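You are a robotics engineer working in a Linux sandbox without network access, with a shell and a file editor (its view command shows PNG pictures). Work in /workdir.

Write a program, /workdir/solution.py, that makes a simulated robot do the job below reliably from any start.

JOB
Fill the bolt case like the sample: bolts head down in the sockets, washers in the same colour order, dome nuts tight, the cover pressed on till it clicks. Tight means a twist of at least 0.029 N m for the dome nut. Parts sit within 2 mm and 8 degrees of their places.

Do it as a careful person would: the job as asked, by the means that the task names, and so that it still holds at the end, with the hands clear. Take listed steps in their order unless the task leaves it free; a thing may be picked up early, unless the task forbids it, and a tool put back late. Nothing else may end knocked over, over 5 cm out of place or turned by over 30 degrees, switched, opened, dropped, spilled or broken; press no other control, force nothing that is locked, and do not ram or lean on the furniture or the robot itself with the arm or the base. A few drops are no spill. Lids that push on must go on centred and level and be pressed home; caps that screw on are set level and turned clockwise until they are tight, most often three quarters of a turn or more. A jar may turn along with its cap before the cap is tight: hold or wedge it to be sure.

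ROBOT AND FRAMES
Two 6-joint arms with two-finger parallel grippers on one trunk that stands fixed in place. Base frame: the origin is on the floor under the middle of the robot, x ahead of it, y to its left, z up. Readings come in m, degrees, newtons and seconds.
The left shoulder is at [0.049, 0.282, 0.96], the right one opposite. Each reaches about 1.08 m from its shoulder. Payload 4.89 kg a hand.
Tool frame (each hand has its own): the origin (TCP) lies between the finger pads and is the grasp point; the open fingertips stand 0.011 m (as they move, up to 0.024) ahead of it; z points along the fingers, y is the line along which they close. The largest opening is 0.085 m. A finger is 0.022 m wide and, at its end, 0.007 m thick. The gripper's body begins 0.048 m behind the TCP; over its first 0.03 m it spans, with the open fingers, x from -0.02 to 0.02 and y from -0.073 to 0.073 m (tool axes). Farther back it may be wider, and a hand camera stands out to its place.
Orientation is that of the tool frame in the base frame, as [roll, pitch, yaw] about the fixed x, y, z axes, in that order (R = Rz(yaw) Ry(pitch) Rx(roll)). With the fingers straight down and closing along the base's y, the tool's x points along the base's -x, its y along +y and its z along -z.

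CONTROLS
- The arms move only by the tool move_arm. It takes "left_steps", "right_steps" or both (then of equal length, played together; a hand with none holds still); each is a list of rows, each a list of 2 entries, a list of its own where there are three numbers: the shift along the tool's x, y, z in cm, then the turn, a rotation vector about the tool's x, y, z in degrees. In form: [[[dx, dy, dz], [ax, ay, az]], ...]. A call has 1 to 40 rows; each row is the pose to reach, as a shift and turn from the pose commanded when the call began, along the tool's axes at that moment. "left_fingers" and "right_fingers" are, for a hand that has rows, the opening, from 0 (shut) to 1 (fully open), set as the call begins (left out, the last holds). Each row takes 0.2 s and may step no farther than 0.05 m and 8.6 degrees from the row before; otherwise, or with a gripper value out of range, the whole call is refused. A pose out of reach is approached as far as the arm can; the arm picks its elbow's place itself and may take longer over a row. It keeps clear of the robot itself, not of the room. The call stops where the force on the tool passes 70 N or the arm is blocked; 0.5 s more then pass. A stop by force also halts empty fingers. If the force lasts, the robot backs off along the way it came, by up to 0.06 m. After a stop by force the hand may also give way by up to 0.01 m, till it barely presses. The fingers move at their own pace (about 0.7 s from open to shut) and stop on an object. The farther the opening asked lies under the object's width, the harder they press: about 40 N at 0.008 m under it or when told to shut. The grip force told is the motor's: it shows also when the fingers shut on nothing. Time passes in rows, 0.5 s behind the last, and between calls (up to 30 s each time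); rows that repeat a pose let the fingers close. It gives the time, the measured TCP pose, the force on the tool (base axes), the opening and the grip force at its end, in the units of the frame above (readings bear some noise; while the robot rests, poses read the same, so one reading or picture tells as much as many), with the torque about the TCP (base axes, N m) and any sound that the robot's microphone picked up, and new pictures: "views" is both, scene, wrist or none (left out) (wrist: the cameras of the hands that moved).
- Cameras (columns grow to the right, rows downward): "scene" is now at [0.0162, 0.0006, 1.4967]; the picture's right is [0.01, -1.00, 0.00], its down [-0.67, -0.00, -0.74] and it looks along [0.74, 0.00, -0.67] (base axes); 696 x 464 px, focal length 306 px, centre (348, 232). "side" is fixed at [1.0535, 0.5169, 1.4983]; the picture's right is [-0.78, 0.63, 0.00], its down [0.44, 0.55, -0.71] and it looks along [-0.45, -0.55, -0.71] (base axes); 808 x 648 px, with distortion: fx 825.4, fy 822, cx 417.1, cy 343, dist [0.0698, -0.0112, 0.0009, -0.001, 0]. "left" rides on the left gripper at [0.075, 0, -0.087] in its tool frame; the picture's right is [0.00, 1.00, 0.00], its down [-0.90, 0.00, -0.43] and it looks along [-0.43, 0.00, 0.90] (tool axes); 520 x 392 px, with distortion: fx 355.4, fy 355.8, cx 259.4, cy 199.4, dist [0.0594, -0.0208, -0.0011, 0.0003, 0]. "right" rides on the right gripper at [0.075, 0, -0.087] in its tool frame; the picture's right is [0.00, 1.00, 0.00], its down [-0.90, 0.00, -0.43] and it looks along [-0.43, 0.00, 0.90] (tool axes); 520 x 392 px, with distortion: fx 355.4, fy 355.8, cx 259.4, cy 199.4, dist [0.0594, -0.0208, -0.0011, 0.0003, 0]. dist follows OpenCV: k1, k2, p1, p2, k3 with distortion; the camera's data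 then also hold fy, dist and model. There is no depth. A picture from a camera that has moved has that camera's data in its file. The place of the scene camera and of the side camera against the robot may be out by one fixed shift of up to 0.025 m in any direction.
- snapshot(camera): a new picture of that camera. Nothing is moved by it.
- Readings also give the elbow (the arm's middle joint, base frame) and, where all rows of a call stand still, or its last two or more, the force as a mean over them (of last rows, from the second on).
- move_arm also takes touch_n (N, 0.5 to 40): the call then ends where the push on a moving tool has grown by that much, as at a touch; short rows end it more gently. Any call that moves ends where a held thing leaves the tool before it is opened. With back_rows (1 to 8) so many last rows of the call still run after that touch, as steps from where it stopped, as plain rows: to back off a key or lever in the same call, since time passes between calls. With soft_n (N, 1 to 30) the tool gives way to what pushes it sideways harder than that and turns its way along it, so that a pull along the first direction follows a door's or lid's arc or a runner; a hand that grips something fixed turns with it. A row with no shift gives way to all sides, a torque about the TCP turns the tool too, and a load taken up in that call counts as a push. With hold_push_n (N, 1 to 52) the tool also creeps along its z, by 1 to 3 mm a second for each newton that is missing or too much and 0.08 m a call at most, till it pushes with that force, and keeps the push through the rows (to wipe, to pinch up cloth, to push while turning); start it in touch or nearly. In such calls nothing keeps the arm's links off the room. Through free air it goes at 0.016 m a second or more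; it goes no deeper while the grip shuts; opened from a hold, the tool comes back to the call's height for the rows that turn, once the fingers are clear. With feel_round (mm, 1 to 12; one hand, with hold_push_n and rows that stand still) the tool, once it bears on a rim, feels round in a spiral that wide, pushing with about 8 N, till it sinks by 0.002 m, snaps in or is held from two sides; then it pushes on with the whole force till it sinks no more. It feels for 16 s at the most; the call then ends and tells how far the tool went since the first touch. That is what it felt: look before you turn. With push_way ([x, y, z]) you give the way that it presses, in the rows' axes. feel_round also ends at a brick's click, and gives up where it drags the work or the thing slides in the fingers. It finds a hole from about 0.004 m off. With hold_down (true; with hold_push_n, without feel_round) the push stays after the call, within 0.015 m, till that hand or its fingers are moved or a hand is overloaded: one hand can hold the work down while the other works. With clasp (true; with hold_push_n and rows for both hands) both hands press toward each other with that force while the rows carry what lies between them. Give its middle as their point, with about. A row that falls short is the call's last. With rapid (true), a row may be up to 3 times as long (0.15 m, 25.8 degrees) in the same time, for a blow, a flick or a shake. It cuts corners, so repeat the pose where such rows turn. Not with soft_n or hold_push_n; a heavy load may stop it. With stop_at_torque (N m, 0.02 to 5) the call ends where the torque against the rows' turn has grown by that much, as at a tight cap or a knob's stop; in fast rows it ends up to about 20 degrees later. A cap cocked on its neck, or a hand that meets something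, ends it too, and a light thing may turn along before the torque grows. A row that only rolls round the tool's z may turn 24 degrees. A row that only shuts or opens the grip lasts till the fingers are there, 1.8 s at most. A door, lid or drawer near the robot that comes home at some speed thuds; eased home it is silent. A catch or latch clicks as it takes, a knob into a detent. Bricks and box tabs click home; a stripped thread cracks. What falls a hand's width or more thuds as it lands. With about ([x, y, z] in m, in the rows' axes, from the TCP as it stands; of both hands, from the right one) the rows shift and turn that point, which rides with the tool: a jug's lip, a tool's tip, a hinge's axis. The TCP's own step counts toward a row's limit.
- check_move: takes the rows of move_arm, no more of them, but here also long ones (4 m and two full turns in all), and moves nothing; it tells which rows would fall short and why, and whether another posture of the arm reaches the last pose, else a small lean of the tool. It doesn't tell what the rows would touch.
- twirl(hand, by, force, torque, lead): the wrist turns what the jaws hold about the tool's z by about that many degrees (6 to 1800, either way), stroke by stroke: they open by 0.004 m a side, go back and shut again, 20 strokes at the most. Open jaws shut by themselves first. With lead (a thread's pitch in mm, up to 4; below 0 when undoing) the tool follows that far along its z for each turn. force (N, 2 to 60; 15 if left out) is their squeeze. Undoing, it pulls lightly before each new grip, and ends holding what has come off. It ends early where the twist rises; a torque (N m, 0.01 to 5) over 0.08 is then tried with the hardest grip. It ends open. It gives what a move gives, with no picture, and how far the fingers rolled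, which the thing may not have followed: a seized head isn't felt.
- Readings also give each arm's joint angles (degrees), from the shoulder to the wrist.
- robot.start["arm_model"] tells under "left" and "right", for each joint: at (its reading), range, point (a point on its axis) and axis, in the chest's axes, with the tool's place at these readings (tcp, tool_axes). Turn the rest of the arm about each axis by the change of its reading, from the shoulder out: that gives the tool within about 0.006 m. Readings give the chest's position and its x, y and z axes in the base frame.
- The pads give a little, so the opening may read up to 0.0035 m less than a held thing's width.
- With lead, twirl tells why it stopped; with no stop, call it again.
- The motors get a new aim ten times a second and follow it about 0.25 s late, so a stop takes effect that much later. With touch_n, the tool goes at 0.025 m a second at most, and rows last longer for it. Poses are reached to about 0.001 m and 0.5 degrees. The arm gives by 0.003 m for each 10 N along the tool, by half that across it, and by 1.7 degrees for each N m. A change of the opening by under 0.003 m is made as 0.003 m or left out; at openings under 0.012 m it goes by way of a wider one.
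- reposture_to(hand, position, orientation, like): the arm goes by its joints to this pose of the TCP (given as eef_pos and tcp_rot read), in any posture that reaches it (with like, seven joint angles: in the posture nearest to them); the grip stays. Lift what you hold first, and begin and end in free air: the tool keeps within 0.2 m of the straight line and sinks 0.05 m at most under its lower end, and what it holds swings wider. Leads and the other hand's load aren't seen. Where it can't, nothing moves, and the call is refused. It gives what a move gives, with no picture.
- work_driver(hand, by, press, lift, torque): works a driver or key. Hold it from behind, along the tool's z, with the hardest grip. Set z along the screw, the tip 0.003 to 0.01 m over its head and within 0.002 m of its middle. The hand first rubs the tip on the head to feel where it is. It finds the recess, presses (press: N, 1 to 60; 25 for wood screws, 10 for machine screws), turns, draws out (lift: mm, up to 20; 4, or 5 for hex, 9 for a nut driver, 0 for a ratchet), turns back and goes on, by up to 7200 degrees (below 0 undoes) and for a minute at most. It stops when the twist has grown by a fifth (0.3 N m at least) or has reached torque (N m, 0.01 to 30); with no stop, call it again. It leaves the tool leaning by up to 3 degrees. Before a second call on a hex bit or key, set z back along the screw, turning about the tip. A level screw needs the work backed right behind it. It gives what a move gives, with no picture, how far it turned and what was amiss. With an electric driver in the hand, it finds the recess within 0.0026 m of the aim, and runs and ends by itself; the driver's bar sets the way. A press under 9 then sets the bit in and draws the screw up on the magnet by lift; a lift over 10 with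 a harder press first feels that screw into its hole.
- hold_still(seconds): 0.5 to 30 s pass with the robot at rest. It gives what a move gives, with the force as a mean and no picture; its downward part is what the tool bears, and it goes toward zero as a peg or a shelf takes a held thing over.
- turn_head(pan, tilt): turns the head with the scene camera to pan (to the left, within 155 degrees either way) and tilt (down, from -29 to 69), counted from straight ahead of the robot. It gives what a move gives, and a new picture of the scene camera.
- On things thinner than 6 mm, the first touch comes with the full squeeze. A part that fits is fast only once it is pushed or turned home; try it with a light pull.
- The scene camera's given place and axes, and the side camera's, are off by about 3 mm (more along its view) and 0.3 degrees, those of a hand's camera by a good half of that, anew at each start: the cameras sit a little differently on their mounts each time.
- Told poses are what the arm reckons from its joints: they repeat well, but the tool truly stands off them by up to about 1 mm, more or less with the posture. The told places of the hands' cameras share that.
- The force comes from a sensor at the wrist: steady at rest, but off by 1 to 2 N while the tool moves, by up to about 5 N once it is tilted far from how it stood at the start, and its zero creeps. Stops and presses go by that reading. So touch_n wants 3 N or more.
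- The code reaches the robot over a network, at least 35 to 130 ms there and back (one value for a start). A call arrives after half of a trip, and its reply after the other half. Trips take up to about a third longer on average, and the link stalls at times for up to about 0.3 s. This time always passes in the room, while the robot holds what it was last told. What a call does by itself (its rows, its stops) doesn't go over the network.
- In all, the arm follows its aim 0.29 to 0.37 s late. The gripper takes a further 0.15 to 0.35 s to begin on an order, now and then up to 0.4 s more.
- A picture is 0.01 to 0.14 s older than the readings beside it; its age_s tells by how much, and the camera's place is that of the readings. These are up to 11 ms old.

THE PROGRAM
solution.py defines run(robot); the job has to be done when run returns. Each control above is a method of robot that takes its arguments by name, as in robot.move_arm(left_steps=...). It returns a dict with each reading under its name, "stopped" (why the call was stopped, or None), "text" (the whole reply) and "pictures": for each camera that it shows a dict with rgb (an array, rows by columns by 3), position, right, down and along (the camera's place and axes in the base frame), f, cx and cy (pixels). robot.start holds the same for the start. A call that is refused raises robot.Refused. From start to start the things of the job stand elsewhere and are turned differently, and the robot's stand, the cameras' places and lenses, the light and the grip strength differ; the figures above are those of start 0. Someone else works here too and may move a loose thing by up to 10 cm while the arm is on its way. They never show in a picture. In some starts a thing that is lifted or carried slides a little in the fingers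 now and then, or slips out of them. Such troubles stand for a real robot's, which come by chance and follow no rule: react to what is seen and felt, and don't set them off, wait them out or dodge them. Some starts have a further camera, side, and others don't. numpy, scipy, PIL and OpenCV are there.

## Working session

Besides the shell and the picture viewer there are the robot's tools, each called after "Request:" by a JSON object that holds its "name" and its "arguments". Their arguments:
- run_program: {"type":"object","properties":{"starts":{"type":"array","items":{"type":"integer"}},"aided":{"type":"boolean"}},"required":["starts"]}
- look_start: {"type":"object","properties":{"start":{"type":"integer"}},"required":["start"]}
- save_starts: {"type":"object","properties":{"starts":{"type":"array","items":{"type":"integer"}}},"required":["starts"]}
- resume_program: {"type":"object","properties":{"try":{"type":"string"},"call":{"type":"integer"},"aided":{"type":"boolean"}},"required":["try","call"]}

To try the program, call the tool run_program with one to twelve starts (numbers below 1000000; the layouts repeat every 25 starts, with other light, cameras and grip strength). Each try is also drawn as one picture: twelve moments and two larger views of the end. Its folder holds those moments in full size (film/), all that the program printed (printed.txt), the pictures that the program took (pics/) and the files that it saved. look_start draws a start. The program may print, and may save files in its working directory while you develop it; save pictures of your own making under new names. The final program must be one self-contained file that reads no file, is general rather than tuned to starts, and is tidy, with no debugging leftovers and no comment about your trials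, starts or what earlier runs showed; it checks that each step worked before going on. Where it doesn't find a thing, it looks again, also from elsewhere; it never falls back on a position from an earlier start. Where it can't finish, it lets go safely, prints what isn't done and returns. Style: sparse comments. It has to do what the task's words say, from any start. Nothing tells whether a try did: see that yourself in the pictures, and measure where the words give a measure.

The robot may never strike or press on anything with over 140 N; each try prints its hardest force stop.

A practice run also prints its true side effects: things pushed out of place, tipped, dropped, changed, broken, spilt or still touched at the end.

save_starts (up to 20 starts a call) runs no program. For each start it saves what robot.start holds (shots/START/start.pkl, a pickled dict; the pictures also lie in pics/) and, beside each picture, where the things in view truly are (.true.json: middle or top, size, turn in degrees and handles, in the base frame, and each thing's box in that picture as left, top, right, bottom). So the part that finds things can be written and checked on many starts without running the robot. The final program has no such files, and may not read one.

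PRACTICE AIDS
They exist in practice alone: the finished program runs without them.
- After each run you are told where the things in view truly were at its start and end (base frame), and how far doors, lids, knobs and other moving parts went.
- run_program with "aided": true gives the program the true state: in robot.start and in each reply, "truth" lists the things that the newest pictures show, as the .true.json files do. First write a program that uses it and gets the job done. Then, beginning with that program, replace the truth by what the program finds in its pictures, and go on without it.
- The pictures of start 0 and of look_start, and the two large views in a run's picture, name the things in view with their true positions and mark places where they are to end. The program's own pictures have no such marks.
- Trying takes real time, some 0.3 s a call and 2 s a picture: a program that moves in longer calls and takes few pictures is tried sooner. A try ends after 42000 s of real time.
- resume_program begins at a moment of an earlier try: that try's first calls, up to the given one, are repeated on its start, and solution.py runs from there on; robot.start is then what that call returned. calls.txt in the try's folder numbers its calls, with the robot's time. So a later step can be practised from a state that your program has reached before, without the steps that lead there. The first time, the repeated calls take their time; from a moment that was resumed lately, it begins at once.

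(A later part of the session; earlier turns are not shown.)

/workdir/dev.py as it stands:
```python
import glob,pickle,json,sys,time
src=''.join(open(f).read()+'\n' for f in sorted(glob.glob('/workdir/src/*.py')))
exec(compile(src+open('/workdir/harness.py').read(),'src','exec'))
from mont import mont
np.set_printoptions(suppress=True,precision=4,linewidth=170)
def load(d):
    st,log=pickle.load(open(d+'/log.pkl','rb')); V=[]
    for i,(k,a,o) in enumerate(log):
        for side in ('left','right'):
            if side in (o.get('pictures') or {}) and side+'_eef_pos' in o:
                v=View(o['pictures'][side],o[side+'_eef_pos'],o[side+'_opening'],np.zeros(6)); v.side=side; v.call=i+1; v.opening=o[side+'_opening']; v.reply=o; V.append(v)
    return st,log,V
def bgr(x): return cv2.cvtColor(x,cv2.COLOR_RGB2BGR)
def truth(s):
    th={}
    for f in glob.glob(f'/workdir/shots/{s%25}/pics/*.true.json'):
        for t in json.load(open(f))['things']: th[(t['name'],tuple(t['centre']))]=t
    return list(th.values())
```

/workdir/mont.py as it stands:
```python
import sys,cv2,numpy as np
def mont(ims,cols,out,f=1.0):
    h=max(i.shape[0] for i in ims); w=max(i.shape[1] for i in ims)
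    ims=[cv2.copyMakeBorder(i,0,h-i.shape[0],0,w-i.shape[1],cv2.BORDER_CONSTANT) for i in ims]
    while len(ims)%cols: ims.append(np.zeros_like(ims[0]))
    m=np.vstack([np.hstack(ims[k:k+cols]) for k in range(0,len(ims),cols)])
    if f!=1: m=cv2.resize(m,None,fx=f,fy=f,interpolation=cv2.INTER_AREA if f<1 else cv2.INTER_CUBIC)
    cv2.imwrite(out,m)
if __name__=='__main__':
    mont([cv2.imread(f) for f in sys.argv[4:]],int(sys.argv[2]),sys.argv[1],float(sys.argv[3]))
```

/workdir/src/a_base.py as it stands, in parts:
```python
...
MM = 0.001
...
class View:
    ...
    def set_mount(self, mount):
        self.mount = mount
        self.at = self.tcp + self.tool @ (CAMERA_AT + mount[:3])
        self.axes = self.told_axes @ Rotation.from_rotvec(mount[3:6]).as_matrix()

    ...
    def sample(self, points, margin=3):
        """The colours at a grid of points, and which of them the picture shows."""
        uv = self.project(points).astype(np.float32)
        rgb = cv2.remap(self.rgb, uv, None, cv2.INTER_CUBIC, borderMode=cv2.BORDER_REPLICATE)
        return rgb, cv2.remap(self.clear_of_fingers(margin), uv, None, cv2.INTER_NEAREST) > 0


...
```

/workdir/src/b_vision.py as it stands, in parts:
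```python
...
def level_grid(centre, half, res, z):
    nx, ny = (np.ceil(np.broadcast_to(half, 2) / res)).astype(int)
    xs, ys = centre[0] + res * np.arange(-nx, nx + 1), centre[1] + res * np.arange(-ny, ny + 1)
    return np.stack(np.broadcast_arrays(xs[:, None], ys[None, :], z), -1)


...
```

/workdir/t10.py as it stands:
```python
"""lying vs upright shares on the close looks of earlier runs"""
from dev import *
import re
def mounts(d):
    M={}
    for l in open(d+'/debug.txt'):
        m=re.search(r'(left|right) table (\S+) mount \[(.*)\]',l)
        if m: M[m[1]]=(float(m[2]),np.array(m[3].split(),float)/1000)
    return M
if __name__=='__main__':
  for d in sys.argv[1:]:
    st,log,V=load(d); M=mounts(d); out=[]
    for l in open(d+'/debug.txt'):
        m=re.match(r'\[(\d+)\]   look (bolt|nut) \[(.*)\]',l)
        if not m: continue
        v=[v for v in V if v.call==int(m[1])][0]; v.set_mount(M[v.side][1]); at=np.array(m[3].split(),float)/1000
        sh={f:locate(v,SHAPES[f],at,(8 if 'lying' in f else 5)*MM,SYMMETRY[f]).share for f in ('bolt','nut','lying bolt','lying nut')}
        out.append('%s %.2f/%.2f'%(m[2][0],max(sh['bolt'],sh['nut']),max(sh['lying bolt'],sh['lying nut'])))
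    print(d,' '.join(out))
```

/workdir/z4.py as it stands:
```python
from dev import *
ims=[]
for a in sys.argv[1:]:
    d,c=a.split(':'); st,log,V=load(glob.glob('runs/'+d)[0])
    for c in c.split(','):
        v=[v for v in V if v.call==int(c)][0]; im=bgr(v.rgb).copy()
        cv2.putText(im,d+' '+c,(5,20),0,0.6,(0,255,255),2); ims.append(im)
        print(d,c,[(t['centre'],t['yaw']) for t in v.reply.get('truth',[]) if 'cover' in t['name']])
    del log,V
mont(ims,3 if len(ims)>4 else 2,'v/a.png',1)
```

Request:
{"name": "run_program", "arguments": {"starts": [0,3,5,8,11,14], "aided": true}}

```text
start 0: the program ran to its end; ended at 392 s after 145 calls; force stops 0; side effects: none; picture: runs/028_start0/film.png
truly, at the start (base frame, m): short plate bolt middle [0.772, 0.265, 0.808], turned 87.0 degrees; blue trim washer middle [0.706, 0.177, 0.803], turned 92.0 degrees; short plate bolt middle [0.742, -0.201, 0.808], turned 65.0 degrees; red trim washer middle [0.768, 0.203, 0.803], turned 68.0 degrees; short plate bolt middle [0.817, 0.252, 0.808], turned -137.0 degrees; purple trim washer middle [0.736, 0.255, 0.803], turned -92.0 degrees; short plate bolt middle [0.705, 0.217, 0.808], turned 70.0 degrees; green trim washer middle [0.811, 0.146, 0.803], turned 136.0 degrees; dome nut middle [0.778, -0.147, 0.806], turned -98.0 degrees; dome nut middle [0.867, -0.206, 0.806], turned 45.0 degrees; dome nut middle [0.912, -0.23, 0.806], turned 61.0 degrees; dome nut middle [0.782, -0.201, 0.806], turned 43.0 degrees; clear case cover middle [0.716, 0.051, 0.817], turned -86.0 degrees; bolt case tray middle [0.8, -0.005, 0.81], turned -90.0 degrees; finished sample middle [0.895, -0.005, 0.834], turned -90.0 degrees
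truly, at the end (base frame, m): 
truly, parts that move: parcel scale tare button slides from 0 (shut) to 2 (open) mm: -0 at the start, -0 to -0 on the way, -0 at the end

start 3: the program ran to its end; ended at 346 s after 126 calls; force stops 0; side effects: none; picture: runs/028_start3/film.png
truly, at the start (base frame, m): short plate bolt middle [0.869, 0.39, 0.808], turned -93.0 degrees; blue trim washer middle [0.884, 0.345, 0.803], turned 110.0 degrees; short plate bolt middle [0.967, 0.234, 0.808], turned 139.0 degrees; red trim washer middle [0.819, 0.27, 0.803], turned 166.0 degrees; short plate bolt middle [0.839, -0.093, 0.808], turned -77.0 degrees; purple trim washer middle [0.73, 0.321, 0.803], turned -97.0 degrees; short plate bolt middle [0.856, 0.262, 0.808], turned 110.0 degrees; green trim washer middle [0.962, -0.045, 0.803], turned -93.0 degrees; dome nut middle [0.798, -0.066, 0.806], turned -76.0 degrees; dome nut middle [0.774, -0.096, 0.806], turned -50.0 degrees; dome nut middle [0.973, -0.088, 0.806], turned -86.0 degrees; dome nut middle [0.837, -0.13, 0.806], turned -127.0 degrees; clear case cover middle [0.754, 0.1, 0.817], turned -97.0 degrees
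truly, at the end (base frame, m): 
truly, parts that move: parcel scale tare button slides from 0 (shut) to 2 (open) mm: -0 at the start, -0 to -0 on the way, -0 at the end; navy box lid turns from 0 (shut) to 150 (open) degrees: -0 at the start, -0 to -0 on the way, -0 at the end

start 5: the program ran to its end; ended at 350 s after 133 calls; force stops 0; side effects: none; picture: runs/028_start5/film.png
truly, at the start (base frame, m): short plate bolt middle [0.923, -0.121, 0.808], turned 96.0 degrees; blue trim washer middle [0.793, 0.222, 0.803], turned 159.0 degrees; short plate bolt middle [0.813, 0.153, 0.808], turned 24.0 degrees; red trim washer middle [0.79, -0.139, 0.803], turned 139.0 degrees; short plate bolt middle [0.859, 0.271, 0.808], turned 46.0 degrees; purple trim washer middle [0.908, 0.162, 0.803], turned 172.0 degrees; short plate bolt middle [0.727, 0.108, 0.808], turned -37.0 degrees; green trim washer middle [0.95, 0.16, 0.803], turned 29.0 degrees; dome nut middle [0.923, -0.237, 0.806], turned -69.0 degrees; dome nut middle [0.779, -0.199, 0.806], turned 170.0 degrees; dome nut middle [0.794, 0.12, 0.806], turned -144.0 degrees; dome nut middle [0.751, -0.163, 0.806], turned 76.0 degrees; clear case cover middle [0.747, -0.011, 0.817], turned -90.0 degrees
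truly, at the end (base frame, m): short plate bolt middle [0.899, -0.064, 0.808], turned 97.0 degrees; blue trim washer middle [0.854, 0.09, 0.809], turned 162.0 degrees; short plate bolt middle [0.802, 0.17, 0.804], turned 25.0 degrees; red trim washer middle [0.789, -0.137, 0.803], turned 134.0 degrees; short plate bolt middle [0.859, 0.271, 0.808], turned 37.0 degrees; purple trim washer middle [0.894, 0.087, 0.803], turned -21.0 degrees; short plate bolt middle [0.788, 0.019, 0.808], turned -65.0 degrees; green trim washer middle [0.946, 0.15, 0.803], turned -50.0 degrees; dome nut middle [0.945, -0.212, 0.806], turned -76.0 degrees; dome nut middle [0.772, -0.256, 0.806], turned -166.0 degrees; dome nut middle [0.848, 0.051, 0.82], turned -128.0 degrees; dome nut middle [0.807, 0.035, 0.805], turned -125.0 degrees; clear case cover middle [0.747, -0.011, 0.817], turned -90.0 degrees
truly, parts that move: parcel scale tare button slides from 0 (shut) to 2 (open) mm: -0 at the start, -0 to -0 on the way, -0 at the end

start 8: the program ran to its end; ended at 400 s after 151 calls; force stops 0; side effects: none; picture: runs/028_start8/film.png
truly, at the start (base frame, m): short plate bolt middle [0.964, 0.217, 0.808], turned -83.0 degrees; blue trim washer middle [0.801, 0.184, 0.803], turned -160.0 degrees; short plate bolt middle [0.711, -0.018, 0.808], turned 64.0 degrees; red trim washer middle [0.882, 0.297, 0.803], turned 141.0 degrees; short plate bolt middle [0.927, -0.129, 0.808], turned -20.0 degrees; purple trim washer middle [0.731, 0.149, 0.803], turned 107.0 degrees; short plate bolt middle [0.769, 0.265, 0.808], turned 36.0 degrees; green trim washer middle [0.885, 0.207, 0.803], turned -62.0 degrees; dome nut middle [0.821, -0.198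, 0.806], turned 85.0 degrees; dome nut middle [0.778, 0.112, 0.806], turned -8.0 degrees; dome nut middle [0.901, -0.176, 0.806], turned -8.0 degrees; dome nut middle [0.754, -0.241, 0.806], turned 35.0 degrees; clear case cover middle [0.767, -0.005, 0.817], turned -85.0 degrees
truly, at the end (base frame, m): short plate bolt middle [0.85, -0.024, 0.821], turned -91.0 degrees; blue trim washer middle [0.807, 0.16, 0.803], turned -155.0 degrees; short plate bolt middle [0.85, -0.062, 0.821], turned 89.0 degrees; red trim washer middle [0.878, 0.248, 0.803], turned 153.0 degrees; short plate bolt middle [0.85, 0.052, 0.821], turned -94.0 degrees; purple trim washer middle [0.9, -0.071, 0.803], turned -30.0 degrees; short plate bolt middle [0.85, 0.014, 0.821], turned 31.0 degrees; green trim washer middle [0.836, 0.172, 0.803], turned -63.0 degrees; dome nut middle [0.864, -0.172, 0.805], turned 38.0 degrees; dome nut middle [0.829, 0.153, 0.805], turned -36.0 degrees; dome nut middle [0.85, 0.014, 0.834], turned -12.0 degrees; dome nut middle [0.766, -0.246, 0.805], turned -173.0 degrees; clear case cover middle [0.767, -0.005, 0.817], turned -85.0 degrees
truly, parts that move: parcel scale tare button slides from 0 (shut) to 2 (open) mm: -0 at the start, -0 to -0 on the way, -0 at the end; navy box lid turns from 0 (shut) to 150 (open) degrees: -0 at the start, -0 to -0 on the way, -0 at the end

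start 11: the program ran to its end; ended at 340 s after 131 calls; force stops 0; side effects: none; picture: runs/028_start11/film.png
truly, at the start (base frame, m): short plate bolt middle [0.887, 0.308, 0.808], turned -84.0 degrees; blue trim washer middle [0.9, 0.197, 0.803], turned -72.0 degrees; short plate bolt middle [0.939, 0.197, 0.808], turned -108.0 degrees; red trim washer middle [0.777, 0.232, 0.803], turned -128.0 degrees; short plate bolt middle [0.873, 0.276, 0.808], turned -9.0 degrees; purple trim washer middle [0.803, 0.16, 0.803], turned 71.0 degrees; short plate bolt middle [0.817, 0.202, 0.808], turned 31.0 degrees; green trim washer middle [0.836, 0.247, 0.803], turned 61.0 degrees; dome nut middle [0.783, -0.172, 0.806], turned 14.0 degrees; dome nut middle [0.967, -0.112, 0.806], turned -152.0 degrees; dome nut middle [0.861, 0.211, 0.806], turned 173.0 degrees; dome nut middle [0.9, -0.13, 0.806], turned 24.0 degrees; clear case cover middle [0.811, 0.045, 0.817], turned -90.0 degrees
truly, at the end (base frame, m): short plate bolt middle [0.899, 0.102, 0.821], turned -90.0 degrees; blue trim washer middle [0.887, 0.014, 0.818], turned -72.0 degrees; short plate bolt middle [1.032, 0.208, 0.804], turned 155.0 degrees; red trim washer middle [0.799, 0.179, 0.803], turned 146.0 degrees; short plate bolt middle [0.874, 0.276, 0.808], turned -20.0 degrees; purple trim washer middle [0.833, 0.143, 0.803], turned 74.0 degrees; short plate bolt middle [0.749, 0.186, 0.804], turned -20.0 degrees; green trim washer middle [0.837, 0.252, 0.81], turned 28.0 degrees; dome nut middle [0.809, -0.053, 0.805], turned -50.0 degrees; dome nut middle [0.958, -0.01, 0.805], turned 12.0 degrees; dome nut middle [0.885, 0.095, 0.819], turned 156.0 degrees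; dome nut middle [0.914, -0.144, 0.805], turned 1.0 degrees; clear case cover middle [0.811, 0.045, 0.817], turned -90.0 degrees
truly, parts that move: parcel scale tare button slides from 0 (shut) to 2 (open) mm: -0 at the start, -0 to -0 on the way, -0 at the end

start 14: the program ran to its end; ended at 389 s after 144 calls; force stops 0; side effects: none; picture: runs/028_start14/film.png
truly, at the start (base frame, m): short plate bolt middle [0.727, 0.263, 0.808], turned 143.0 degrees; blue trim washer middle [0.673, 0.19, 0.803], turned 129.0 degrees; short plate bolt middle [0.824, 0.122, 0.808], turned 135.0 degrees; red trim washer middle [0.813, 0.2, 0.803], turned -162.0 degrees; short plate bolt middle [0.623, -0.005, 0.808], turned -56.0 degrees; purple trim washer middle [0.682, 0.282, 0.803], turned -19.0 degrees; short plate bolt middle [0.805, -0.174, 0.808], turned -170.0 degrees; green trim washer middle [0.76, 0.208, 0.803], turned -177.0 degrees; dome nut middle [0.678, -0.236, 0.806], turned -137.0 degrees; dome nut middle [0.605, -0.145, 0.806], turned -78.0 degrees; dome nut middle [0.617, -0.078, 0.806], turned -171.0 degrees; dome nut middle [0.742, -0.172, 0.806], turned -113.0 degrees; clear case cover middle [0.67, -0.12, 0.817], turned 94.0 degrees; bolt case tray middle [0.75, -0.005, 0.81], turned -90.0 degrees
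truly, at the end (base frame, m): 
truly, parts that move: parcel scale tare button slides from 0 (shut) to 2 (open) mm: -0 at the start, -0 to -0 on the way, -0 at the end
```

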